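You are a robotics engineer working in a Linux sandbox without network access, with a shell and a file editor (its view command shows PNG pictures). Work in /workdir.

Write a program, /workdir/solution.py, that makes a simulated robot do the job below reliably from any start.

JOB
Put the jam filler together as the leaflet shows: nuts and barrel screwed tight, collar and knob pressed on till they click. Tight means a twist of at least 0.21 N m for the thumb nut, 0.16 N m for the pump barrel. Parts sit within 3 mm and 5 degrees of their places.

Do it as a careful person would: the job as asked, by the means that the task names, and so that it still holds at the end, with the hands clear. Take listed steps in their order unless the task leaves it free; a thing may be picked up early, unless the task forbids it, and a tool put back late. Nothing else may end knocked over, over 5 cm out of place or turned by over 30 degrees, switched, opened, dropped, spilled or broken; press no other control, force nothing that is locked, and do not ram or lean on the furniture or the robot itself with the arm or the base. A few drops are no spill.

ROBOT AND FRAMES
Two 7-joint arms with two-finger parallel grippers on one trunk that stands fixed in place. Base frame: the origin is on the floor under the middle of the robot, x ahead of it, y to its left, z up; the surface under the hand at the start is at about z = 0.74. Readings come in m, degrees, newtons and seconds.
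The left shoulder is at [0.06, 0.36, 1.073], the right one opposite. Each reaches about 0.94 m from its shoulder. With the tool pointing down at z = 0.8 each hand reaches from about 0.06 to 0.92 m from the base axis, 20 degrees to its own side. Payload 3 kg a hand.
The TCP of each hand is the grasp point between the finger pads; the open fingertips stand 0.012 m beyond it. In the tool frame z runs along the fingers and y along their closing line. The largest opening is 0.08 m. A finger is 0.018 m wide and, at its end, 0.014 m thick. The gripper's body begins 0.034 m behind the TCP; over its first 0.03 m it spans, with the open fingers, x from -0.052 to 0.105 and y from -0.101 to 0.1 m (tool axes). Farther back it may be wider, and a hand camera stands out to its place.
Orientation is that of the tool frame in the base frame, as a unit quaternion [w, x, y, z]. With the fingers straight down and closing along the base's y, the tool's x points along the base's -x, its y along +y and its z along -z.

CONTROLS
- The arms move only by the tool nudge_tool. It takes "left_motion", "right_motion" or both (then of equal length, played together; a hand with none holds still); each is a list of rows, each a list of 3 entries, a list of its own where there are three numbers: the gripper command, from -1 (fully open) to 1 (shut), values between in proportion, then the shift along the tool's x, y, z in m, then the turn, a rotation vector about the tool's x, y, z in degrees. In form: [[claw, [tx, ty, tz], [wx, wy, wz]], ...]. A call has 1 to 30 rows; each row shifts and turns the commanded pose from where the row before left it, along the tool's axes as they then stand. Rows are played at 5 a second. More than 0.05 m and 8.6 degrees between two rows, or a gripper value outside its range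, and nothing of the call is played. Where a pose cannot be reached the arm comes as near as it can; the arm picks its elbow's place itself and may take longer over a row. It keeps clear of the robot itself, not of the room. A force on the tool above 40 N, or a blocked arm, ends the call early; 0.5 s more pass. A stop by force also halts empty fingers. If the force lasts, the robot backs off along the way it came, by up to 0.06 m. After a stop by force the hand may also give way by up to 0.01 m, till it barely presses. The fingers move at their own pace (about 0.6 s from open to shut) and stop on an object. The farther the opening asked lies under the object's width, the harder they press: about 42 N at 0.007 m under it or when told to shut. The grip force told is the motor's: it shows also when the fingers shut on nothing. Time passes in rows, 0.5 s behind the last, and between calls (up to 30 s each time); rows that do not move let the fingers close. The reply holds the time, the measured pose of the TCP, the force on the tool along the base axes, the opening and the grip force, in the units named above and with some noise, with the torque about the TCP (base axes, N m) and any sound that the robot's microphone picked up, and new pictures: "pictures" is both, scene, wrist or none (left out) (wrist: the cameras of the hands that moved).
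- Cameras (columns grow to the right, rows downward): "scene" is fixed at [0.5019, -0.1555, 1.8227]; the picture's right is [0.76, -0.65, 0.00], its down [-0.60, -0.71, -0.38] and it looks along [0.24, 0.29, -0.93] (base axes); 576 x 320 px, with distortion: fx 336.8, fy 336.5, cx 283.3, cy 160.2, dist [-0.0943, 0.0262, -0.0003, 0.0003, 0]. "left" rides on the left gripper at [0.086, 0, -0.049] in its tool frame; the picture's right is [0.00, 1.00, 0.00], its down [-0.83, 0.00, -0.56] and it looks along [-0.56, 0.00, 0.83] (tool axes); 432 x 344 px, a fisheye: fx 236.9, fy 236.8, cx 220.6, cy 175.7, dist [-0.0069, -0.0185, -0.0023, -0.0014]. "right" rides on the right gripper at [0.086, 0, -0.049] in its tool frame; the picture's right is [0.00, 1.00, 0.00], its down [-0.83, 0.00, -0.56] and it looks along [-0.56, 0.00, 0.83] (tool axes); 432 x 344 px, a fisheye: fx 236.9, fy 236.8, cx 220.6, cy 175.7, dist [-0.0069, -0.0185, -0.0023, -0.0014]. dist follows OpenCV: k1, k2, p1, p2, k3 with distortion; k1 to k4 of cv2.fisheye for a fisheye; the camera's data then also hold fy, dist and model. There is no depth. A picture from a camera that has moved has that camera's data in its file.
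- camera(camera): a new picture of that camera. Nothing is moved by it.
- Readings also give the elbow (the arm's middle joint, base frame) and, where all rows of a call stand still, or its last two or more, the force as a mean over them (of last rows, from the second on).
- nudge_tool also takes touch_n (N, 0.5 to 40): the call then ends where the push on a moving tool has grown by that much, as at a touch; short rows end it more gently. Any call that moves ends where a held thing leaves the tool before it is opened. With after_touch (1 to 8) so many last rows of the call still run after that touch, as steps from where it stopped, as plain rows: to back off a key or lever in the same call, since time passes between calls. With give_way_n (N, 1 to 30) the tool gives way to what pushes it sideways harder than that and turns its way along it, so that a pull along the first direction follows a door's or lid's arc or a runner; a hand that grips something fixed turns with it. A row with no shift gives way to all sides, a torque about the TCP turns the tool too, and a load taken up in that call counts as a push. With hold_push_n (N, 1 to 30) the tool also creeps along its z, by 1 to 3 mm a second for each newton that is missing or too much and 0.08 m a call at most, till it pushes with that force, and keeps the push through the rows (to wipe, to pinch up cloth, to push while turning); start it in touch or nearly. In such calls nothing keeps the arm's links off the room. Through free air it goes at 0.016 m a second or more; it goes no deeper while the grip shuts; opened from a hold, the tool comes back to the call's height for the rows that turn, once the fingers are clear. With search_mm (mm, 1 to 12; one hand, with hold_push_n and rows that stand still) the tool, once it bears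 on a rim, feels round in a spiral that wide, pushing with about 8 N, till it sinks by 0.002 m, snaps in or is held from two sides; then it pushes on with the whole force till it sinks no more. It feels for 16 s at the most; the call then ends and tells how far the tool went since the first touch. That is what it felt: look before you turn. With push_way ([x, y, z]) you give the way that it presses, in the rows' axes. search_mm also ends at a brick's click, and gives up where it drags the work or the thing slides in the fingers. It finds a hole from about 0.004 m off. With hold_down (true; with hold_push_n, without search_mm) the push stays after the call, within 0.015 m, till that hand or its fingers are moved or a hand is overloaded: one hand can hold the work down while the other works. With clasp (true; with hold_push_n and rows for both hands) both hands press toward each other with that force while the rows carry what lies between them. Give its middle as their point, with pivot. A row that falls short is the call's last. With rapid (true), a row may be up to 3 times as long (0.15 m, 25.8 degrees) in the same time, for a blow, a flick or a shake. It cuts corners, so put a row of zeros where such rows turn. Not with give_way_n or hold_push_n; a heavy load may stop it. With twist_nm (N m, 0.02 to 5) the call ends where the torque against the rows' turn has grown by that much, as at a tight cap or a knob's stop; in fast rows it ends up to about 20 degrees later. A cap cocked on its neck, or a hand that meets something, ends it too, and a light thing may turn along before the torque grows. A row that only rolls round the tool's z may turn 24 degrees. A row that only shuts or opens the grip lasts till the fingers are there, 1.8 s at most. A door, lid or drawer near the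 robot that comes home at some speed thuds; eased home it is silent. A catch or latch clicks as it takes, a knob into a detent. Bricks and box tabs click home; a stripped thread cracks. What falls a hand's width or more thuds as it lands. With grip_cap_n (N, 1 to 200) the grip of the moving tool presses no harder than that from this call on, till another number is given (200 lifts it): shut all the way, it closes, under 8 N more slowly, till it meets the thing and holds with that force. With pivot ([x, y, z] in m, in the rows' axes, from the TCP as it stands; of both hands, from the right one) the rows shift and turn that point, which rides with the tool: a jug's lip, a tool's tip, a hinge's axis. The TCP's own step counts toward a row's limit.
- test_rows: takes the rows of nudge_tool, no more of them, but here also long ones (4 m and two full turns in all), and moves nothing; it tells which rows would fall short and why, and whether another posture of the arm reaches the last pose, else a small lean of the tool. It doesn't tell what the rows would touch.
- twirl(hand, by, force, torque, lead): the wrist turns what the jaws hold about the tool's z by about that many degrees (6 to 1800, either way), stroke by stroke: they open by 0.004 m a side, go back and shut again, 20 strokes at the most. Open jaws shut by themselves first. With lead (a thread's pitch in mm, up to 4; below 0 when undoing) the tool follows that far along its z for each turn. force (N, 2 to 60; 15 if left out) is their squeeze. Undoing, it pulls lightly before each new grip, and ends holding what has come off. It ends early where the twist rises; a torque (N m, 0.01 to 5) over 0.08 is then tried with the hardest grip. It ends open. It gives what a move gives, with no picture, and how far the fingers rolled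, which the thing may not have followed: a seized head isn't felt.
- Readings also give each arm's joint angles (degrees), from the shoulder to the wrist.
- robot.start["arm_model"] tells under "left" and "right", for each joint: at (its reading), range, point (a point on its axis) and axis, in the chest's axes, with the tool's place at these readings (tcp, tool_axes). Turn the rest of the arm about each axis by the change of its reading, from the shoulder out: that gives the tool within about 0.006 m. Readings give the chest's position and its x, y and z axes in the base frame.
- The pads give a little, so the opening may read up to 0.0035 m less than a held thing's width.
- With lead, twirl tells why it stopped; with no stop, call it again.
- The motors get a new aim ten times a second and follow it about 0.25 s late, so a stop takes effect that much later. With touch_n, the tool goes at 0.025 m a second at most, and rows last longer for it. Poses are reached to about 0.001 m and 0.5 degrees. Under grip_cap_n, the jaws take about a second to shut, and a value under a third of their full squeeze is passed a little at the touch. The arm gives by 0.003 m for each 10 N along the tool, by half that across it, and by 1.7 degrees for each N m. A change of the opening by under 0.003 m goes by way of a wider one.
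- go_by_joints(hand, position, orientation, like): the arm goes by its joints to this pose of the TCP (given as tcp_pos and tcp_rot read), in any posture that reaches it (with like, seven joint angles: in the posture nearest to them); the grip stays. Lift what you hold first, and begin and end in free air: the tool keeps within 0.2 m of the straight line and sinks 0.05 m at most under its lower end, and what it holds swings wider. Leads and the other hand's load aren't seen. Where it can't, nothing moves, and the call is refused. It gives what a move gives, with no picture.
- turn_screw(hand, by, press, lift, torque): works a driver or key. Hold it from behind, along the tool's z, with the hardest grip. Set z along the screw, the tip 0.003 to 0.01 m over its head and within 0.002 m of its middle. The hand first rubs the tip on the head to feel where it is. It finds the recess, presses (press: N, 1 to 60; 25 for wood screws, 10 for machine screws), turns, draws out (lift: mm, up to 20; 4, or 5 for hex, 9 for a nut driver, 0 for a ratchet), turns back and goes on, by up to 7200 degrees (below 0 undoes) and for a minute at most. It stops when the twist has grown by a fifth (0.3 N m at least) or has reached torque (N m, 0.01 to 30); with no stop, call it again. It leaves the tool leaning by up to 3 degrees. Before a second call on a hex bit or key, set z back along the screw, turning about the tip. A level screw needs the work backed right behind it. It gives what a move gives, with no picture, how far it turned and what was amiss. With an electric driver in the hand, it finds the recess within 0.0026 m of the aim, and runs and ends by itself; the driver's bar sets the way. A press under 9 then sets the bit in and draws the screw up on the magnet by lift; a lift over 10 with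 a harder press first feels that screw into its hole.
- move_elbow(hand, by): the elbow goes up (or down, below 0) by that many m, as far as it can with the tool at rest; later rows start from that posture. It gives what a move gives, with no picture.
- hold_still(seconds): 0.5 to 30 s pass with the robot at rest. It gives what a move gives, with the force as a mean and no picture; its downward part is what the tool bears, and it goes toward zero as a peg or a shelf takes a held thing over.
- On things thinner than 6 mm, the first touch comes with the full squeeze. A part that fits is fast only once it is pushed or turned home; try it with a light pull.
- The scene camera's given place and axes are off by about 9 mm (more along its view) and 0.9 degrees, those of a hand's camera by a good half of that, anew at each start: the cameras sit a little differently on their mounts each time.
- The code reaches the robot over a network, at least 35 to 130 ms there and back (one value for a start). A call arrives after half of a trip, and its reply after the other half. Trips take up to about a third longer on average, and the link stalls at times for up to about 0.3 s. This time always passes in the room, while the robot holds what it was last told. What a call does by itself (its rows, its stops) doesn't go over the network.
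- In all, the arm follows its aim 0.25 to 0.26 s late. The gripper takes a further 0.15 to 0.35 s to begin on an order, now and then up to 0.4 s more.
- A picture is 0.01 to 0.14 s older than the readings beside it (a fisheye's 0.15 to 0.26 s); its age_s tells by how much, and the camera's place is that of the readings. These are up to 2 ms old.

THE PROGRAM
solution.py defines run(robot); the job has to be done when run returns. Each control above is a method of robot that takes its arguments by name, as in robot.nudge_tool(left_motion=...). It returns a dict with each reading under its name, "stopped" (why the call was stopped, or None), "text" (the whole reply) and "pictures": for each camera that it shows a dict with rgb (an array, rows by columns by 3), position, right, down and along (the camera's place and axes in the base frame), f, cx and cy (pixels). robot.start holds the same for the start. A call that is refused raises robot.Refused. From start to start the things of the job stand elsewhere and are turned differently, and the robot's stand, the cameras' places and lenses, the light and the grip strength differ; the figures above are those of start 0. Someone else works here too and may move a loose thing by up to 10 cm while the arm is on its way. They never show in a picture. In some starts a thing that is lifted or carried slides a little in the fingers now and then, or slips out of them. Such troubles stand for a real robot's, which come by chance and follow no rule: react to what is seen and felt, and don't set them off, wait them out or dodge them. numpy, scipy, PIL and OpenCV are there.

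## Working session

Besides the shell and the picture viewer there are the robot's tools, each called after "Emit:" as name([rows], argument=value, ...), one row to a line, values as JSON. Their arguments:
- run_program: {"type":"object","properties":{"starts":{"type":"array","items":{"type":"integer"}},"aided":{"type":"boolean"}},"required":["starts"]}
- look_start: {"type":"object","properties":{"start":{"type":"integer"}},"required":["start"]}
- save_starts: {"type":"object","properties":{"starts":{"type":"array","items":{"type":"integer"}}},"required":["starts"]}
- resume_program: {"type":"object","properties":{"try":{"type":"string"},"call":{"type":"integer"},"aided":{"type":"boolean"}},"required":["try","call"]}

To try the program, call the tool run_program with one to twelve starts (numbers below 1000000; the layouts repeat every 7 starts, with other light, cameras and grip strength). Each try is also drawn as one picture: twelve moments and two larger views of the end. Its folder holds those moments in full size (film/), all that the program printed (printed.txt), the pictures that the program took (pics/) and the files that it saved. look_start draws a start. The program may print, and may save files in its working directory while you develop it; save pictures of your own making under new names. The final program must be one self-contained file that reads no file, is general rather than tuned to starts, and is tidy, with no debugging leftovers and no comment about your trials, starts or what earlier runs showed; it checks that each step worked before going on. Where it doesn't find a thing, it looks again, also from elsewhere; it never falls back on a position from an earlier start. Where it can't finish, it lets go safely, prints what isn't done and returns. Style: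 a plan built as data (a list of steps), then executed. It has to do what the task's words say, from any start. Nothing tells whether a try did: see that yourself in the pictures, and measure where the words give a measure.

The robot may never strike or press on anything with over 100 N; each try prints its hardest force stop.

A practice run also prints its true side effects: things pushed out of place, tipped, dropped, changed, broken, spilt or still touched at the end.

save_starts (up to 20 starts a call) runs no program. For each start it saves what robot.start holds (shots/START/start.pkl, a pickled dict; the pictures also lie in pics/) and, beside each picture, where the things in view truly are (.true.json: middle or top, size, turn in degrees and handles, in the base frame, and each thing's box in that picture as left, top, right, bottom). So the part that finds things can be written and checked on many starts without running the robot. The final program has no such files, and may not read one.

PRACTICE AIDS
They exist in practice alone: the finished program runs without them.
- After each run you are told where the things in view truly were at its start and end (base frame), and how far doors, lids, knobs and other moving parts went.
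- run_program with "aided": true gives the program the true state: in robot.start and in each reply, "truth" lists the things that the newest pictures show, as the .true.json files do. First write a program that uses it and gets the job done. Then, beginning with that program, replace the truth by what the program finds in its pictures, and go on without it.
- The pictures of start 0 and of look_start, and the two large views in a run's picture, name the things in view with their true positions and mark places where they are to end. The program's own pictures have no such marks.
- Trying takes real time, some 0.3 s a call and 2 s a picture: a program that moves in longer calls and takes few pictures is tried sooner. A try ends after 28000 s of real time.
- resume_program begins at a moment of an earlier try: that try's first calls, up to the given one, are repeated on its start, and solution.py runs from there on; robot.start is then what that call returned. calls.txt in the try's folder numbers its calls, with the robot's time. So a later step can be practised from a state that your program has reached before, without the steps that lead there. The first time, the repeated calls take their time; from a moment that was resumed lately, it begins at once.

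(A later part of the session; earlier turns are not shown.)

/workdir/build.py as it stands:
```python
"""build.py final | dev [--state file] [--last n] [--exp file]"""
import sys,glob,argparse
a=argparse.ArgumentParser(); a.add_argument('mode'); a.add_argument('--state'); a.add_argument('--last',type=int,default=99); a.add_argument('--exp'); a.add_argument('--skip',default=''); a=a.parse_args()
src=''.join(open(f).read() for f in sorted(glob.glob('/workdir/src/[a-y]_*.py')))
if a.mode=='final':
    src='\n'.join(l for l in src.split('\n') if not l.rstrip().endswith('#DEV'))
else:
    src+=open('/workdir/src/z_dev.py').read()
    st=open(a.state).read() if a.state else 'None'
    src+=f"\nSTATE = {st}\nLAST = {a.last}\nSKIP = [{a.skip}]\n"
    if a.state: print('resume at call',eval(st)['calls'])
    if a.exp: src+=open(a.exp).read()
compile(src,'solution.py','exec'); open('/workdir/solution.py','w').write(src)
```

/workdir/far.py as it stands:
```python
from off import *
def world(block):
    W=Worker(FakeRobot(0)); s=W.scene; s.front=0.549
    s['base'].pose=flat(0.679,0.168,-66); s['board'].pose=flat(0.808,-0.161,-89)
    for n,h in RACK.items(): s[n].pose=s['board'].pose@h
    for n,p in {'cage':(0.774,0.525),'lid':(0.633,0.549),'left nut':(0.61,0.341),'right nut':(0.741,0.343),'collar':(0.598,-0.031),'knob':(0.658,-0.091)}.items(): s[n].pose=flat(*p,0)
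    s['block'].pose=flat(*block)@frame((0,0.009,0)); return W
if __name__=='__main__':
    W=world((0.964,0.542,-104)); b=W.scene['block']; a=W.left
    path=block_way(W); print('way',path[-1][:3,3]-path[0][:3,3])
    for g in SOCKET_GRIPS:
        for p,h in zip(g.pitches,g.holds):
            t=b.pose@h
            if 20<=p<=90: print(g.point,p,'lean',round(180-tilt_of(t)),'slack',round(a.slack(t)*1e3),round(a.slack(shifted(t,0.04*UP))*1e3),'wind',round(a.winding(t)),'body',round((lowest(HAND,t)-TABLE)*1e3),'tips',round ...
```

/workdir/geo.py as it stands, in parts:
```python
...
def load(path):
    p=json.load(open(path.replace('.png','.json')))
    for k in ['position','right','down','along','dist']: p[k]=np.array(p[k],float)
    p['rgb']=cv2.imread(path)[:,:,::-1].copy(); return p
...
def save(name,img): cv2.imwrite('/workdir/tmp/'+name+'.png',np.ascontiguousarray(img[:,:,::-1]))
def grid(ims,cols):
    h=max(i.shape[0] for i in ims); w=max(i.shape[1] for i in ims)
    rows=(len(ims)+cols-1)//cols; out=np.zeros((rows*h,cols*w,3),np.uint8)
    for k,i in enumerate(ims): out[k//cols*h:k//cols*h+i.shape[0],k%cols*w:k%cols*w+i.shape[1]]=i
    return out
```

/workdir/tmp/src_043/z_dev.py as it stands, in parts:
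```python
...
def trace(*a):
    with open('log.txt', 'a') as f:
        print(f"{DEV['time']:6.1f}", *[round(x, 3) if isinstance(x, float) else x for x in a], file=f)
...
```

Emit:
run_program(starts=[162,163,164,165,166,167,168,169,170,171,172,173])

```text
start 162: the program ran to its end; ended at 1199 s after 521 calls; force stops 0; side effects: none; picture: runs/043_start162/film.png
truly, at the start (base frame, m): filler base middle [0.757, 0.166, 0.784], turned -62.0 degrees; pump block middle [0.87, 0.479, 0.756], turned -108.0 degrees; jam nozzle middle [0.747, -0.043, 0.762], turned -87.0 degrees; jam nozzle middle [0.75, -0.113, 0.762], turned -87.0 degrees; valve cage middle [0.775, 0.49, 0.758], turned -79.0 degrees; valve ball middle [0.747, -0.203, 0.759], turned -87.0 degrees; jam hopper middle [0.842, -0.194, 0.796], turned -87.0 degrees; hopper lid middle [0.672, 0.452, 0.757], turned -77.0 degrees; piston middle [0.85, -0.033, 0.802], turned -87.0 degrees; thumb nut middle [0.7, 0.338, 0.747], turned -94.0 degrees; thumb nut middle [0.877, 0.343, 0.747], turned -88.0 degrees; pump barrel middle [0.853, -0.098, 0.783], turned -87.0 degrees; barrel collar middle [0.586, 0.006, 0.748], turned -89.0 degrees; pump knob middle [0.64, -0.087, 0.755], turned -95.0 degrees; draining board middle [0.799, -0.126, 0.752], turned -87.0 degrees
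truly, at the end (base frame, m): filler base middle [0.677, 0.174, 0.784], turned -74.0 degrees; pump block middle [0.692, 0.177, 0.796], turned -74.0 degrees; jam nozzle middle [0.62, 0.203, 0.794], turned -74.0 degrees; jam nozzle middle [0.645, 0.117, 0.794], turned -74.0 degrees; jam hopper middle [0.691, 0.215, 0.862], turned -12.0 degrees; hopper lid middle [0.692, 0.215, 0.921], turned -97.0 degrees; piston middle [0.711, 0.145, 0.85], turned -74.0 degrees; thumb nut middle [0.724, 0.102, 0.819], turned -178.0 degrees; thumb nut middle [0.678, 0.259, 0.819], turned -122.0 degrees; pump barrel middle [0.711, 0.145, 0.832], turned -67.0 degrees; barrel collar middle [0.711, 0.145, 0.869], turned -52.0 degrees; pump knob middle [0.711, 0.145, 0.91], turned -72.0 degrees
the jam filler is put together

start 163: the program ran to its end; ended at 1463 s after 547 calls; force stops 0; side effects: none; picture: runs/043_start163/film.png
truly, at the start (base frame, m): filler base middle [0.812, 0.155, 0.784], turned -109.0 degrees; pump block middle [0.844, 0.427, 0.756], turned -86.0 degrees; jam nozzle middle [0.778, -0.04, 0.762], turned -91.0 degrees; jam nozzle middle [0.776, -0.11, 0.762], turned -91.0 degrees; valve cage middle [0.765, 0.549, 0.758], turned -114.0 degrees; valve ball middle [0.767, -0.199, 0.759], turned -91.0 degrees; jam hopper middle [0.862, -0.196, 0.796], turned -91.0 degrees; hopper lid middle [0.662, 0.45, 0.757], turned -80.0 degrees; piston middle [0.881, -0.037, 0.802], turned -91.0 degrees; thumb nut middle [0.658, 0.296, 0.747], turned -105.0 degrees; thumb nut middle [0.761, 0.354, 0.747], turned -88.0 degrees; pump barrel middle [0.879, -0.102, 0.783], turned -91.0 degrees; barrel collar middle [0.604, 0.034, 0.748],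 turned -82.0 degrees; pump knob middle [0.671, -0.103, 0.755], turned -75.0 degrees; draining board middle [0.824, -0.126, 0.752], turned -91.0 degrees
truly, at the end (base frame, m): filler base middle [0.676, 0.173, 0.784], turned -66.0 degrees; pump block middle [0.691, 0.179, 0.796], turned -66.0 degrees; jam nozzle middle [0.617, 0.196, 0.794], turned -67.0 degrees; jam nozzle middle [0.653, 0.113, 0.794], turned -66.0 degrees; jam hopper middle [0.685, 0.217, 0.862], turned -67.0 degrees; hopper lid middle [0.685, 0.216, 0.921], turned -94.0 degrees; piston middle [0.714, 0.15, 0.85], turned -65.0 degrees; thumb nut middle [0.731, 0.108, 0.819], turned -140.0 degrees; thumb nut middle [0.665, 0.258, 0.819], turned -131.0 degrees; pump barrel middle [0.714, 0.15, 0.832], turned -76.0 degrees; barrel collar middle [0.714, 0.15, 0.869], turned -134.0 degrees; pump knob middle [0.714, 0.15, 0.91], turned -64.0 degrees
the jam filler is put together

start 164: the program ran to its end; ended at 1153 s after 494 calls; force stops 0; side effects: none; picture: runs/043_start164/film.png
truly, at the start (base frame, m): filler base middle [0.787, 0.187, 0.784], turned -109.0 degrees; pump block middle [0.915, 0.453, 0.756], turned -98.0 degrees; jam nozzle middle [0.758, -0.008, 0.762], turned -91.0 degrees; jam nozzle middle [0.757, -0.078, 0.762], turned -91.0 degrees; valve cage middle [0.799, 0.534, 0.758], turned -86.0 degrees; valve ball middle [0.748, -0.168, 0.759], turned -91.0 degrees; jam hopper middle [0.843, -0.164, 0.796], turned -91.0 degrees; hopper lid middle [0.665, 0.46, 0.757], turned -116.0 degrees; piston middle [0.861, -0.005, 0.802], turned -91.0 degrees; thumb nut middle [0.823, 0.393, 0.747], turned -109.0 degrees; thumb nut middle [0.827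, 0.455, 0.747], turned -76.0 degrees; pump barrel middle [0.86, -0.07, 0.783], turned -91.0 degrees; barrel collar middle [0.588, -0.003, 0.748], turned -99.0 degrees; pump knob middle [0.619, -0.108, 0.755], turned -101.0 degrees; draining board middle [0.804, -0.094, 0.752], turned -91.0 degrees
truly, at the end (base frame, m): filler base middle [0.688, 0.189, 0.784], turned -68.0 degrees; pump block middle [0.703, 0.195, 0.796], turned -68.0 degrees; jam nozzle middle [0.629, 0.214, 0.794], turned -68.0 degrees; jam nozzle middle [0.662, 0.13, 0.794], turned -68.0 degrees; jam hopper middle [0.698, 0.232, 0.862], turned -7.0 degrees; hopper lid middle [0.699, 0.231, 0.921], turned -132.0 degrees; piston middle [0.724, 0.165, 0.85], turned -84.0 degrees; thumb nut middle [0.681, 0.274, 0.819], turned -130.0 degrees; thumb nut middle [0.742, 0.122, 0.819], turned -101.0 degrees; pump barrel middle [0.724, 0.165, 0.832], turned -74.0 degrees; barrel collar middle [0.724, 0.165, 0.869], turned -74.0 degrees; pump knob middle [0.724, 0.165, 0.91], turned -82.0 degrees
the jam filler is put together

start 165: the program ran to its end; ended at 1366 s after 553 calls; force stops 0; side effects: none; picture: runs/043_start165/film.png
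truly, at the start (base frame, m): filler base middle [0.77, 0.162, 0.784], turned -68.0 degrees; pump block middle [0.844, 0.432, 0.756], turned -96.0 degrees; jam nozzle middle [0.78, -0.081, 0.762], turned -87.0 degrees; jam nozzle middle [0.783, -0.151, 0.762], turned -87.0 degrees; valve cage middle [0.766, 0.481, 0.758], turned -81.0 degrees; valve ball middle [0.78, -0.241, 0.759], turned -87.0 degrees; jam hopper middle [0.875, -0.232, 0.796], turned -87.0 degrees; hopper lid middle [0.672, 0.455, 0.757], turned -98.0 degrees; piston middle [0.882, -0.071, 0.802], turned -87.0 degrees; thumb nut middle [0.752, 0.335, 0.747], turned -84.0 degrees; thumb nut middle [0.642, 0.338, 0.747], turned -87.0 degrees; pump barrel middle [0.885, -0.136, 0.783], turned -87.0 degrees; barrel collar middle [0.658, -0.038, 0.748], turned -110.0 degrees; pump knob middle [0.648, -0.114, 0.755], turned -119.0 degrees; draining board middle [0.832, -0.164, 0.752], turned -87.0 degrees
truly, at the end (base frame, m): filler base middle [0.668, 0.177, 0.784], turned -76.0 degrees; pump block middle [0.683, 0.18, 0.796], turned -76.0 degrees; jam nozzle middle [0.613, 0.209, 0.794], turned -76.0 degrees; jam nozzle middle [0.634, 0.121, 0.794], turned -76.0 degrees; jam hopper middle [0.684, 0.218, 0.862], turned -64.0 degrees; hopper lid middle [0.684, 0.219, 0.921], turned -120.0 degrees; piston middle [0.7, 0.147, 0.85], turned -65.0 degrees; thumb nut middle [0.673, 0.263, 0.819], turned -132.0 degrees; thumb nut middle [0.712, 0.103, 0.819], turned -117.0 degrees; pump barrel middle [0.701, 0.147, 0.832], turned -69.0 degrees; barrel collar middle [0.701, 0.147, 0.869], turned -93.0 degrees; pump knob middle [0.7, 0.147, 0.91], turned -83.0 degrees
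right thumb nut screwed tight: the right nut is not where it was
the jam filler is put together

start 166: the program ran to its end; ended at 1283 s after 550 calls; force stops 0; side effects: none; picture: runs/043_start166/film.png
truly, at the start (base frame, m): filler base middle [0.832, 0.165, 0.784], turned -93.0 degrees; pump block middle [0.916, 0.458, 0.756], turned -89.0 degrees; jam nozzle middle [0.824, -0.04, 0.762], turned -112.0 degrees; jam nozzle middle [0.798, -0.104, 0.762], turned -112.0 degrees; valve cage middle [0.647, 0.508, 0.758], turned -123.0 degrees; valve ball middle [0.757, -0.185, 0.759], turned -112.0 degrees; jam hopper middle [0.847, -0.216, 0.796], turned -112.0 degrees; hopper lid middle [0.663, 0.402, 0.757], turned -98.0 degrees; piston middle [0.921, -0.074, 0.802], turned -112.0 degrees; thumb nut middle [0.691, 0.272, 0.747], turned -70.0 degrees; thumb nut middle [0.804, 0.485, 0.747], turned -97.0 degrees; pump barrel middle [0.897, -0.134, 0.783], turned -112.0 degrees; barrel collar middle [0.648, 0.027, 0.748], turned -77.0 degrees; pump knob middle [0.625, -0.101, 0.755], turned -114.0 degrees; draining board middle [0.836, -0.136, 0.752], turned -112.0 degrees
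truly, at the end (base frame, m): filler base middle [0.681, 0.169, 0.784], turned -66.0 degrees; pump block middle [0.697, 0.175, 0.796], turned -66.0 degrees; jam nozzle middle [0.622, 0.191, 0.794], turned -66.0 degrees; jam nozzle middle [0.659, 0.108, 0.794], turned -65.0 degrees; jam hopper middle [0.691, 0.212, 0.862], turned -101.0 degrees; hopper lid middle [0.691, 0.212, 0.921], turned -124.0 degrees; piston middle [0.72, 0.146, 0.85], turned -93.0 degrees; thumb nut middle [0.738, 0.104, 0.819], turned -113.0 degrees; thumb nut middle [0.671, 0.254, 0.819], turned -138.0 degrees; pump barrel middle [0.72, 0.145, 0.832], turned -70.0 degrees; barrel collar middle [0.72, 0.145, 0.869], turned -67.0 degrees; pump knob middle [0.72, 0.146, 0.91], turned -97.0 degrees
the jam filler is put together

start 167: the program ran to its end; ended at 1227 s after 528 calls; force stops 0; side effects: none; picture: runs/043_start167/film.png
truly, at the start (base frame, m): filler base middle [0.761, 0.171, 0.784], turned -66.0 degrees; pump block middle [0.861, 0.43, 0.756], turned -91.0 degrees; jam nozzle middle [0.841, -0.059, 0.762], turned -117.0 degrees; jam nozzle middle [0.809, -0.122, 0.762], turned -117.0 degrees; valve cage middle [0.772, 0.516, 0.758], turned -57.0 degrees; valve ball middle [0.762, -0.199, 0.759], turned -117.0 degrees; jam hopper middle [0.85, -0.237, 0.796], turned -117.0 degrees; hopper lid middle [0.664, 0.432, 0.757], turned -59.0 degrees; piston middle [0.935, -0.101, 0.802], turned -117.0 degrees; thumb nut middle [0.783, 0.364, 0.747], turned -122.0 degrees; thumb nut middle [0.781, 0.441, 0.747], turned -85.0 degrees; pump barrel middle [0.906, -0.159, 0.783], turned -117.0 degrees; barrel collar middle [0.609, 0.0, 0.748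], turned -83.0 degrees; pump knob middle [0.622, -0.141, 0.755], turned -71.0 degrees; draining board middle [0.845, -0.157, 0.752], turned -117.0 degrees
truly, at the end (base frame, m): filler base middle [0.674, 0.174, 0.784], turned -73.0 degrees; pump block middle [0.688, 0.18, 0.796], turned -73.0 degrees; jam nozzle middle [0.617, 0.205, 0.794], turned -73.0 degrees; jam nozzle middle [0.642, 0.118, 0.794], turned -73.0 degrees; jam hopper middle [0.687, 0.218, 0.862], turned -42.0 degrees; hopper lid middle [0.687, 0.217, 0.921], turned -78.0 degrees; piston middle [0.707, 0.148, 0.85], turned -82.0 degrees; thumb nut middle [0.722, 0.103, 0.819], turned -150.0 degrees; thumb nut middle [0.675, 0.26, 0.819], turned -124.0 degrees; pump barrel middle [0.707, 0.148, 0.832], turned -99.0 degrees; barrel collar middle [0.707, 0.148, 0.869], turned -63.0 degrees; pump knob middle [0.707, 0.148, 0.91], turned -45.0 degrees
the jam filler is put together

start 168: the program ran to its end; ended at 1261 s after 571 calls; force stops 0; side effects: none; picture: runs/043_start168/film.png
truly, at the start (base frame, m): filler base middle [0.794, 0.173, 0.784], turned -75.0 degrees; pump block middle [0.916, 0.46, 0.756], turned -106.0 degrees; jam nozzle middle [0.758, -0.077, 0.762], turned -89.0 degrees; jam nozzle middle [0.759, -0.147, 0.762], turned -89.0 degrees; valve cage middle [0.774, 0.525, 0.758], turned -105.0 degrees; valve ball middle [0.754, -0.237, 0.759], turned -89.0 degrees; jam hopper middle [0.849, -0.23, 0.796], turned -89.0 degrees; hopper lid middle [0.679, 0.439, 0.757], turned -79.0 degrees; piston middle [0.861, -0.07, 0.802], turned -89.0 degrees; thumb nut middle [0.647, 0.26, 0.747], turned -58.0 degrees; thumb nut middle [0.741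, 0.343, 0.747], turned -86.0 degrees; pump barrel middle [0.862, -0.135, 0.783], turned -89.0 degrees; barrel collar middle [0.611, 0.09, 0.748], turned -74.0 degrees; pump knob middle [0.658, -0.091, 0.755], turned -86.0 degrees; draining board middle [0.808, -0.161, 0.752], turned -89.0 degrees
truly, at the end (base frame, m): filler base middle [0.678, 0.164, 0.784], turned -64.0 degrees; pump block middle [0.693, 0.171, 0.796], turned -64.0 degrees; jam nozzle middle [0.618, 0.184, 0.794], turned -63.0 degrees; jam nozzle middle [0.659, 0.103, 0.794], turned -63.0 degrees; jam hopper middle [0.685, 0.207, 0.862], turned -92.0 degrees; hopper lid middle [0.686, 0.207, 0.921], turned -102.0 degrees; piston middle [0.717, 0.143, 0.85], turned -66.0 degrees; thumb nut middle [0.664, 0.249, 0.819], turned -58.0 degrees; thumb nut middle [0.737, 0.102, 0.819], turned -117.0 degrees; pump barrel middle [0.718, 0.143, 0.832], turned -66.0 degrees; barrel collar middle [0.718, 0.143, 0.869], turned -54.0 degrees; pump knob middle [0.717, 0.143, 0.91], turned -67.0 degrees
the jam filler is put together

start 169: the program ran to its end; ended at 1409 s after 623 calls; force stops 0; side effects: none; picture: runs/043_start169/film.png
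truly, at the start (base frame, m): filler base middle [0.757, 0.166, 0.784], turned -62.0 degrees; pump block middle [0.87, 0.479, 0.756], turned -108.0 degrees; jam nozzle middle [0.747, -0.043, 0.762], turned -87.0 degrees; jam nozzle middle [0.75, -0.113, 0.762], turned -87.0 degrees; valve cage middle [0.775, 0.49, 0.758], turned -79.0 degrees; valve ball middle [0.747, -0.203, 0.759], turned -87.0 degrees; jam hopper middle [0.842, -0.194, 0.796], turned -87.0 degrees; hopper lid middle [0.672, 0.452, 0.757], turned -77.0 degrees; piston middle [0.85, -0.033, 0.802], turned -87.0 degrees; thumb nut middle [0.7, 0.338, 0.747], turned -94.0 degrees; thumb nut middle [0.877, 0.343, 0.747], turned -88.0 degrees; pump barrel middle [0.853, -0.098, 0.783], turned -87.0 degrees; barrel collar middle [0.586, 0.006, 0.748], turned -89.0 degrees; pump knob middle [0.64, -0.087, 0.755], turned -95.0 degrees; draining board middle [0.799, -0.126, 0.752], turned -87.0 degrees
truly, at the end (base frame, m): filler base middle [0.677, 0.172, 0.784], turned -72.0 degrees; pump block middle [0.692, 0.176, 0.796], turned -72.0 degrees; jam nozzle middle [0.619, 0.199, 0.794], turned -72.0 degrees; jam nozzle middle [0.647, 0.115, 0.794], turned -72.0 degrees; jam hopper middle [0.69, 0.213, 0.862], turned -11.0 degrees; hopper lid middle [0.691, 0.214, 0.921], turned -98.0 degrees; piston middle [0.711, 0.145, 0.85], turned -70.0 degrees; thumb nut middle [0.675, 0.257, 0.819], turned -152.0 degrees; thumb nut middle [0.726, 0.101, 0.819], turned -146.0 degrees; pump barrel middle [0.711, 0.145, 0.832], turned -86.0 degrees; barrel collar middle [0.711, 0.145, 0.869], turned -54.0 degrees; pump knob middle [0.711, 0.145, 0.91], turned -68.0 degrees
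block onto the studs: the left hand did not arrive (stopped in row 10 (left hand): the held thing left the tool; the commanded pose is now the measured one)
the jam filler is put together

start 170: the program ran to its end; ended at 1179 s after 505 calls; force stops 0; side effects: none; picture: runs/043_start170/film.png
truly, at the start (base frame, m): filler base middle [0.812, 0.155, 0.784], turned -109.0 degrees; pump block middle [0.844, 0.427, 0.756], turned -86.0 degrees; jam nozzle middle [0.778, -0.04, 0.762], turned -91.0 degrees; jam nozzle middle [0.776, -0.11, 0.762], turned -91.0 degrees; valve cage middle [0.765, 0.549, 0.758], turned -114.0 degrees; valve ball middle [0.767, -0.199, 0.759], turned -91.0 degrees; jam hopper middle [0.862, -0.196, 0.796], turned -91.0 degrees; hopper lid middle [0.662, 0.45, 0.757], turned -80.0 degrees; piston middle [0.881, -0.037, 0.802], turned -91.0 degrees; thumb nut middle [0.658, 0.296, 0.747], turned -105.0 degrees; thumb nut middle [0.761, 0.354, 0.747], turned -88.0 degrees; pump barrel middle [0.879, -0.102, 0.783], turned -91.0 degrees; barrel collar middle [0.604, 0.034, 0.748], turned -82.0 degrees; pump knob middle [0.671, -0.103, 0.755], turned -75.0 degrees
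truly, at the end (base frame, m): filler base middle [0.675, 0.167, 0.784], turned -67.0 degrees; pump block middle [0.69, 0.174, 0.796], turned -67.0 degrees; jam nozzle middle [0.616, 0.191, 0.794], turned -67.0 degrees; jam nozzle middle [0.651, 0.108, 0.794], turned -67.0 degrees; jam hopper middle [0.685, 0.21, 0.862], turned -88.0 degrees; hopper lid middle [0.684, 0.21, 0.921], turned -94.0 degrees; piston middle [0.712, 0.144, 0.85], turned -83.0 degrees; thumb nut middle [0.731, 0.102, 0.819], turned -122.0 degrees; thumb nut middle [0.666, 0.253, 0.819], turned -111.0 degrees; pump barrel middle [0.712, 0.144, 0.832], turned -74.0 degrees; barrel collar middle [0.712, 0.144, 0.869], turned -33.0 degrees; pump knob middle [0.712, 0.144, 0.91], turned 13.0 degrees
the jam filler is put together

start 171: the program ran to its end; ended at 1186 s after 533 calls; force stops 0; side effects: none; picture: runs/043_start171/film.png
truly, at the start (base frame, m): filler base middle [0.787, 0.187, 0.784], turned -109.0 degrees; pump block middle [0.915, 0.453, 0.756], turned -98.0 degrees; jam nozzle middle [0.758, -0.008, 0.762], turned -91.0 degrees; jam nozzle middle [0.757, -0.078, 0.762], turned -91.0 degrees; valve cage middle [0.799, 0.534, 0.758], turned -86.0 degrees; valve ball middle [0.748, -0.168, 0.759], turned -91.0 degrees; jam hopper middle [0.843, -0.164, 0.796], turned -91.0 degrees; hopper lid middle [0.665, 0.46, 0.757], turned -116.0 degrees; piston middle [0.861, -0.005, 0.802], turned -91.0 degrees; thumb nut middle [0.823, 0.393, 0.747], turned -109.0 degrees; thumb nut middle [0.827, 0.455, 0.747], turned -76.0 degrees; pump barrel middle [0.86, -0.07, 0.783], turned -91.0 degrees; barrel collar middle [0.588, -0.003, 0.748], turned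 -99.0 degrees; pump knob middle [0.619, -0.108, 0.755], turned -101.0 degrees; draining board middle [0.804, -0.094, 0.752], turned -91.0 degrees
truly, at the end (base frame, m): filler base middle [0.686, 0.185, 0.784], turned -69.0 degrees; pump block middle [0.701, 0.191, 0.796], turned -69.0 degrees; jam nozzle middle [0.627, 0.211, 0.794], turned -69.0 degrees; jam nozzle middle [0.659, 0.128, 0.794], turned -69.0 degrees; jam hopper middle [0.697, 0.228, 0.862], turned -5.0 degrees; hopper lid middle [0.698, 0.228, 0.921], turned -128.0 degrees; piston middle [0.722, 0.161, 0.85], turned -86.0 degrees; thumb nut middle [0.68, 0.271, 0.819], turned 150.0 degrees; thumb nut middle [0.739, 0.118, 0.819], turned -92.0 degrees; pump barrel middle [0.722, 0.161, 0.832], turned -79.0 degrees; barrel collar middle [0.722, 0.161, 0.869], turned -102.0 degrees; pump knob middle [0.722, 0.161, 0.91], turned -87.0 degrees
left thumb nut screwed tight: the left hand did not arrive (stopped in row 8 (left hand): the held thing left the tool; the commanded pose is now the measured one)
the jam filler is put together

start 172: the program ran to its end; ended at 1250 s after 523 calls; force stops 0; side effects: none; picture: runs/043_start172/film.png
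truly, at the start (base frame, m): filler base middle [0.77, 0.162, 0.784], turned -68.0 degrees; pump block middle [0.844, 0.432, 0.756], turned -96.0 degrees; jam nozzle middle [0.78, -0.081, 0.762], turned -87.0 degrees; jam nozzle middle [0.783, -0.151, 0.762], turned -87.0 degrees; valve cage middle [0.766, 0.481, 0.758], turned -81.0 degrees; valve ball middle [0.78, -0.241, 0.759], turned -87.0 degrees; jam hopper middle [0.875, -0.232, 0.796], turned -87.0 degrees; hopper lid middle [0.672, 0.455, 0.757], turned -98.0 degrees; piston middle [0.882, -0.071, 0.802], turned -87.0 degrees; thumb nut middle [0.752, 0.335, 0.747], turned -84.0 degrees; thumb nut middle [0.642, 0.338, 0.747], turned -87.0 degrees; pump barrel middle [0.885, -0.136, 0.783], turned -87.0 degrees; barrel collar middle [0.658, -0.038, 0.748], turned -110.0 degrees; pump knob middle [0.648, -0.114, 0.755], turned -119.0 degrees; draining board middle [0.832, -0.164, 0.752], turned -87.0 degrees
truly, at the end (base frame, m): filler base middle [0.672, 0.175, 0.784], turned -75.0 degrees; pump block middle [0.687, 0.18, 0.796], turned -76.0 degrees; jam nozzle middle [0.616, 0.207, 0.794], turned -75.0 degrees; jam nozzle middle [0.638, 0.12, 0.794], turned -75.0 degrees; jam hopper middle [0.687, 0.218, 0.862], turned -61.0 degrees; hopper lid middle [0.687, 0.217, 0.921], turned -117.0 degrees; piston middle [0.704, 0.147, 0.85], turned -53.0 degrees; thumb nut middle [0.675, 0.261, 0.819], turned -126.0 degrees; thumb nut middle [0.717, 0.102, 0.819], turned -51.0 degrees; pump barrel middle [0.704, 0.147, 0.832], turned -67.0 degrees; barrel collar middle [0.704, 0.147, 0.869], turned -89.0 degrees; pump knob middle [0.704, 0.147, 0.91], turned -80.0 degrees
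the jam filler is put together

start 173: the program ran to its end; ended at 1392 s after 596 calls; force stops 0; side effects: none; picture: runs/043_start173/film.png
truly, at the start (base frame, m): filler base middle [0.832, 0.165, 0.784], turned -93.0 degrees; pump block middle [0.916, 0.458, 0.756], turned -89.0 degrees; jam nozzle middle [0.824, -0.04, 0.762], turned -112.0 degrees; jam nozzle middle [0.798, -0.104, 0.762], turned -112.0 degrees; valve cage middle [0.647, 0.508, 0.758], turned -123.0 degrees; valve ball middle [0.757, -0.185, 0.759], turned -112.0 degrees; jam hopper middle [0.847, -0.216, 0.796], turned -112.0 degrees; hopper lid middle [0.663, 0.402, 0.757], turned -98.0 degrees; piston middle [0.921, -0.074, 0.802], turned -112.0 degrees; thumb nut middle [0.691, 0.272, 0.747], turned -70.0 degrees; thumb nut middle [0.804, 0.485, 0.747], turned -97.0 degrees; pump barrel middle [0.897, -0.134, 0.783], turned -112.0 degrees; barrel collar middle [0.648, 0.027, 0.748], turned -77.0 degrees; pump knob middle [0.625, -0.101, 0.755], turned -114.0 degrees; draining board middle [0.836, -0.136, 0.752], turned -112.0 degrees
truly, at the end (base frame, m): filler base middle [0.681, 0.169, 0.784], turned -66.0 degrees; pump block middle [0.696, 0.176, 0.796], turned -66.0 degrees; jam nozzle middle [0.622, 0.191, 0.794], turned -65.0 degrees; jam nozzle middle [0.658, 0.11, 0.794], turned -67.0 degrees; jam hopper middle [0.691, 0.212, 0.862], turned -105.0 degrees; hopper lid middle [0.691, 0.212, 0.921], turned -122.0 degrees; piston middle [0.719, 0.147, 0.85], turned -90.0 degrees; thumb nut middle [0.738, 0.104, 0.819], turned -116.0 degrees; thumb nut middle [0.671, 0.254, 0.819], turned -128.0 degrees; pump barrel middle [0.719, 0.147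, 0.832], turned -71.0 degrees; barrel collar middle [0.719, 0.147, 0.869], turned -65.0 degrees; pump knob middle [0.719, 0.147, 0.91], turned -94.0 degrees
block onto the studs: the block is not where it was
the jam filler is put together
```

```bash
cd /workdir && python3 - <<'E'
import cv2,json,glob,numpy as np
from geo import save,grid
H={162:(.691,.215),163:(.685,.217),164:(.698,.232),165:(.684,.218),166:(.691,.212),167:(.687,.218),168:(.685,.207),169:(.69,.213),170:(.685,.21),171:(.697,.228),172:(.687,.218),173:(.691,.212)}
ims=[]
for s,h in H.items():
    t=np.array([*h,0.8235]); best=None
    for f in sorted(glob.glob(f'runs/043_start{s}/pics/*_left.json')):
        j=json.load(open(f)); e=np.linalg.norm(np.array(j['position'])+0.2*np.array(j['along'])-t)
        if e<0.06 and (best is None or e<best[0]+0.012): best=(e if best is None else min(e,best[0]),f,j)
    e,f,j=best; v=t-j['position']; c=np.array([v@j['right'],v@j['down'],v@j['along']]); th=np.arctan2(np.hypot(*c[:2]),c[2]); p=c[:2]/np.hypot(*c[:2])*th*237+(j['cx'],j['cy'])
    im=cv2.getRectSubPix(cv2.imread(f[:-4]+'png'),(90,90),tuple(p))[::-1,::-1,::-1]; im=cv2.resize(im,(240,240),interpolation=cv2.INTER_CUBIC); cv2.putText(im,f'{s} {f[-13:-10]}',(4,16),0,0.6,(255,255,0),2); ims.append(im)
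save('a',grid(ims,6))
E
python3 build.py dev --last 3 --exp exp/far.py
```

```text
(no output)
```

View /workdir/tmp/a.png

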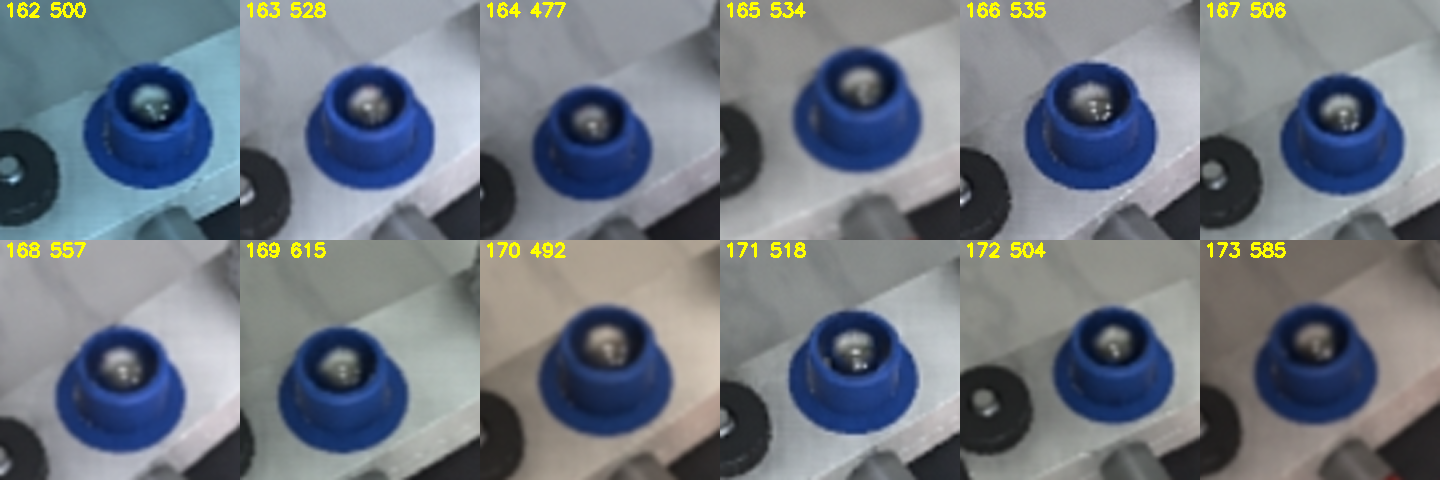

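View /workdir/runs/043_start173/film.png

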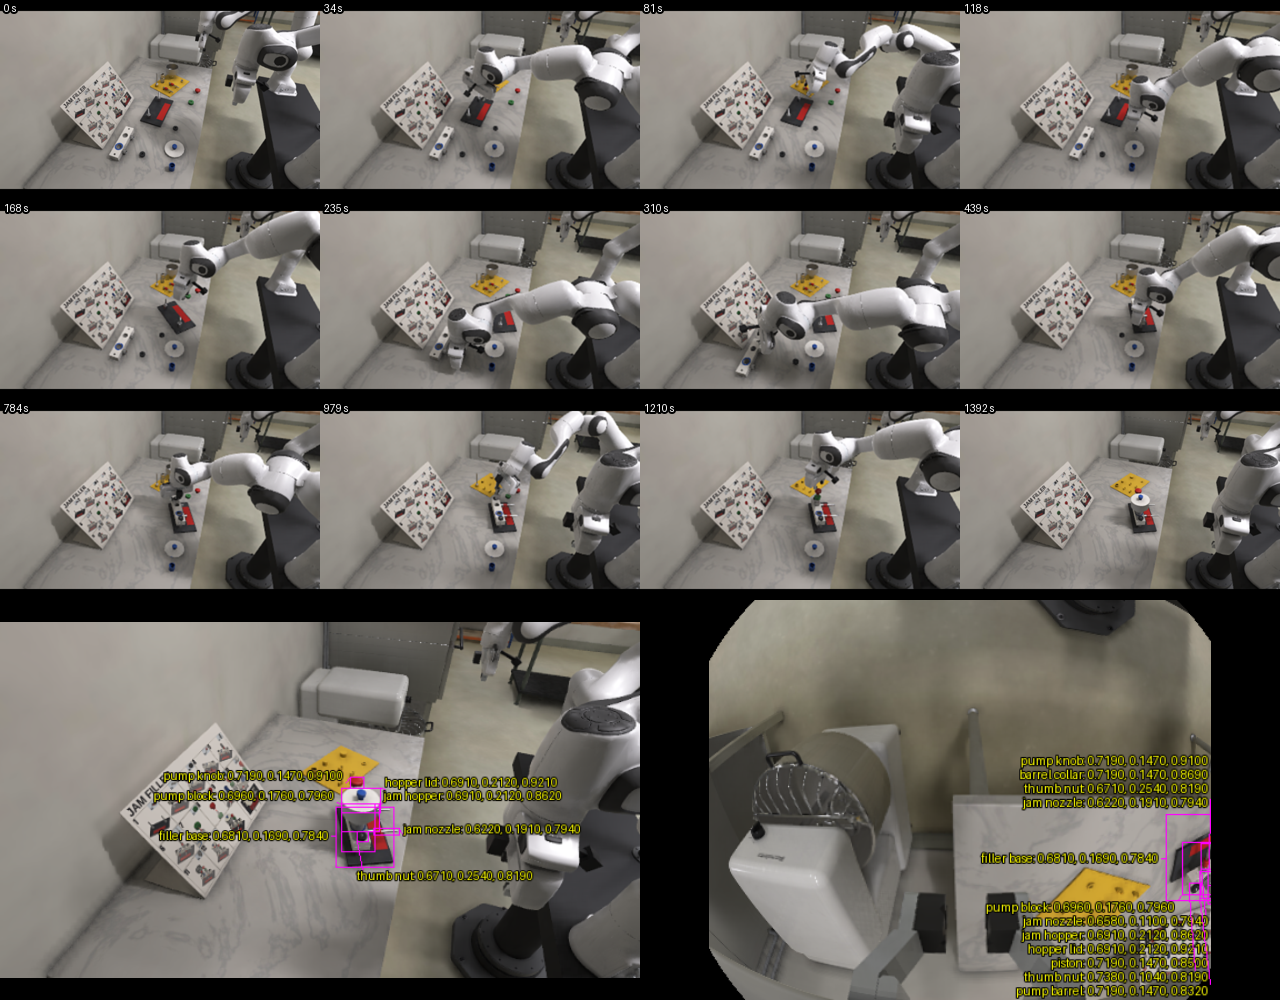

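Emit:
run_program(starts=[5,6], aided=true)

```text
start 5: the program crashed; ended at 280 s after 178 calls; force stops 0; side effects: none; picture: runs/044_start5/film.png
truly, at the start (base frame, m): filler base middle [0.832, 0.165, 0.784], turned -93.0 degrees; pump block middle [0.916, 0.458, 0.756], turned -89.0 degrees; jam nozzle middle [0.824, -0.04, 0.762], turned -112.0 degrees; jam nozzle middle [0.798, -0.104, 0.762], turned -112.0 degrees; valve cage middle [0.647, 0.508, 0.758], turned -123.0 degrees; valve ball middle [0.757, -0.185, 0.759], turned -112.0 degrees; jam hopper middle [0.847, -0.216, 0.796], turned -112.0 degrees; hopper lid middle [0.663, 0.402, 0.757], turned -98.0 degrees; piston middle [0.921, -0.074, 0.802], turned -112.0 degrees; thumb nut middle [0.691, 0.272, 0.747], turned -70.0 degrees; thumb nut middle [0.804, 0.485, 0.747], turned -97.0 degrees; pump barrel middle [0.897, -0.134, 0.783], turned -112.0 degrees; barrel collar middle [0.648, 0.027, 0.748], turned -77.0 degrees; pump knob middle [0.625, -0.101, 0.755], turned -114.0 degrees; draining board middle [0.836, -0.136, 0.752], turned -112.0 degrees
truly, at the end (base frame, m): filler base middle [0.68, 0.168, 0.784], turned -66.0 degrees; pump block middle [0.822, 0.489, 0.756], turned -71.0 degrees; jam nozzle middle [0.824, -0.04, 0.762], turned -112.0 degrees; jam nozzle middle [0.798, -0.104, 0.762], turned -112.0 degrees; valve cage middle [0.647, 0.508, 0.758], turned -123.0 degrees; valve ball middle [0.757, -0.185, 0.759], turned -112.0 degrees; jam hopper middle [0.847, -0.216, 0.796], turned -112.0 degrees; hopper lid middle [0.663, 0.402, 0.757], turned -98.0 degrees; piston middle [0.921, -0.074, 0.802], turned -112.0 degrees; thumb nut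 middle [0.637, 0.326, 0.747], turned -86.0 degrees; thumb nut middle [0.738, 0.48, 0.747], turned -92.0 degrees; pump barrel middle [0.897, -0.134, 0.783], turned -112.0 degrees; barrel collar middle [0.678, -0.029, 0.748], turned -82.0 degrees; pump knob middle [0.625, -0.101, 0.755], turned -114.0 degrees; jam filler leaflet middle [1.111, 0.318, 0.873], turned -88.0 degrees
draw the base within reach: the right nut is not where it was
stop
step 3 time 279.4 pics 41 real 383
Traceback (most recent call last):
  File "solution.py", line 2543, in run
    _run2(robot); raise RuntimeError('experiment only')
                  ^^^^^^^^^^^^^^^^^^^^^^^^^^^^^^^^^^^^^
RuntimeError: experiment only

start 6: the program crashed; ended at 210 s after 137 calls; force stops 0; side effects: none; picture: runs/044_start6/film.png
truly, at the start (base frame, m): filler base middle [0.761, 0.171, 0.784], turned -66.0 degrees; pump block middle [0.861, 0.43, 0.756], turned -91.0 degrees; jam nozzle middle [0.841, -0.059, 0.762], turned -117.0 degrees; jam nozzle middle [0.809, -0.122, 0.762], turned -117.0 degrees; valve cage middle [0.772, 0.516, 0.758], turned -57.0 degrees; valve ball middle [0.762, -0.199, 0.759], turned -117.0 degrees; jam hopper middle [0.85, -0.237, 0.796], turned -117.0 degrees; hopper lid middle [0.664, 0.432, 0.757], turned -59.0 degrees; piston middle [0.935, -0.101, 0.802], turned -117.0 degrees; thumb nut middle [0.783, 0.364, 0.747], turned -122.0 degrees; thumb nut middle [0.781, 0.441, 0.747], turned -85.0 degrees; pump barrel middle [0.906, -0.159, 0.783], turned -117.0 degrees; barrel collar middle [0.609, 0.0, 0.748], turned -83.0 degrees; pump knob middle [0.622, -0.141, 0.755], turned -71.0 degrees; draining board middle [0.845, -0.157, 0.752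], turned -117.0 degrees
truly, at the end (base frame, m): filler base middle [0.674, 0.174, 0.784], turned -74.0 degrees; pump block middle [0.825, 0.474, 0.756], turned -71.0 degrees; jam nozzle middle [0.841, -0.059, 0.762], turned -117.0 degrees; jam nozzle middle [0.809, -0.122, 0.762], turned -117.0 degrees; valve cage middle [0.727, 0.55, 0.758], turned -51.0 degrees; valve ball middle [0.762, -0.199, 0.759], turned -117.0 degrees; jam hopper middle [0.85, -0.237, 0.796], turned -117.0 degrees; hopper lid middle [0.664, 0.432, 0.757], turned -59.0 degrees; piston middle [0.935, -0.101, 0.802], turned -117.0 degrees; thumb nut middle [0.783, 0.364, 0.747], turned -122.0 degrees; thumb nut middle [0.759, 0.46, 0.747], turned -89.0 degrees; pump barrel middle [0.906, -0.159, 0.783], turned -117.0 degrees; barrel collar middle [0.609, 0.0, 0.748], turned -83.0 degrees; pump knob middle [0.622, -0.141, 0.755], turned -71.0 degrees; jam filler leaflet middle [1.085, 0.414, 0.873], turned -85.0 degrees
stop
step 3 time 210.3 pics 31 real 295
Traceback (most recent call last):
  File "solution.py", line 2543, in run
    _run2(robot); raise RuntimeError('experiment only')
                  ^^^^^^^^^^^^^^^^^^^^^^^^^^^^^^^^^^^^^
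RuntimeError: experiment only
```

```bash
cd /workdir && cp tmp/solution_043.py solution.py && for s in 5 6; do echo == $s; sed -n '/===== 3/,$p' runs/044_start$s/log.txt | grep -E "choose block|SET|EXP|found block|shove" | cut -c1-150; done
```

```text
== 5
 184.2 choose block left 0 38.775 -173 30
 209.5    found block q 0.91 pic 30 [953.7 504.7 740. ] yaw -80.5 lean [0. 0.] d [-7.6  6.3  0. ] err [-0.2  0.2 -0.1] tyaw -80.0 ttilt 0
 209.5 SET UP [953.7 504.7 740. ] yaw -80.5 lean [0. 0.]
 232.7 choose block left 0 38.817 -173 30
 260.3    found block q 0.94 pic 37 [902.8 503.2 740. ] yaw -71.1 lean [0. 0.] d [7.  7.9 0. ] err [-0.7  0.3 -0.1] tyaw -71.0 ttilt 0
 260.3 choose block left 0 41.781 7 10
 279.4    found block q 0.92 pic 40 [830.5 492.2 740. ] yaw -71.4 lean [0. 0.] d [-1.2  1.   0. ] err [-0.1  0.3 -0.1] tyaw -71.0 ttilt 0
== 6
  87.2 choose block left 0 38.769 -173 30
 116.6    found block q 0.92 pic 16 [951.  487.7 740. ] yaw -81.0 lean [0. 0.] d [-9.2  7.8  0. ] err [ 0.1  0.3 -0.1] tyaw -81.0 ttilt 0
 116.6 SET UP [951.  487.7 740. ] yaw -81.0 lean [0. 0.]
 163.8 choose block left 0 38.834 -172 30
 191.2    found block q 0.91 pic 27 [899.8 488.2 740. ] yaw -71.0 lean [0. 0.] d [6.6 8.8 0. ] err [ 0.3  0.3 -0.1] tyaw -71.0 ttilt 0
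 191.2 choose block left 0 43.939 8 10
 210.3    found block q 0.94 pic 30 [833.9 477.1 740. ] yaw -71.0 lean [0. 0.] d [-0. -1.  0.] err [ 0.4  0.1 -0.1] tyaw -71.0 ttilt 0
```

```bash
cd /workdir && cmp solution.py tmp/solution_043.py && echo same-as-tested; ls runs/043_start162; grep -c "DEV\|trace(\|open(\|truth\|experiment" solution.py; grep -n "^import\|^from" solution.py; wc -l solution.py; tail -22 solution.py
```

```text
same-as-tested
calls.txt
film
film.png
pics
printed.txt
solution.py
0
8:import copy
9:import re
10:from collections import Counter
11:from contextlib import suppress
12:from dataclasses import dataclass, replace
13:from functools import cached_property, lru_cache
14:from itertools import chain, product
16:import cv2
17:import numpy as np
18:from scipy.spatial import ConvexHull, cKDTree
19:from scipy.spatial.transform import Rotation
2375 solution.py

def run(robot):
    worker, troubles = Worker(robot), (Setback, robot.Refused, ValueError)
    done, failures, shaken = set(), Counter(), False

    def due():
        return [step for step in PLAN if not (worker.scene[step.seat.part].finished if step.seat else step in done)]

    while due() and failures[due()[0]] < ATTEMPTS:
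        step = due()[0]
        try:
            if shaken:
                recover(worker, failures[step])
            shaken = False
            step.carry_out(worker)
            done.add(step)
        except troubles as trouble:
            print(f"{step.title}: {trouble}")
            failures[step] += 1
            shaken = True
    leave(worker, troubles)
    print("not done: " + "; ".join(step.title for step in due()) if due() else "the jam filler is put together")
```

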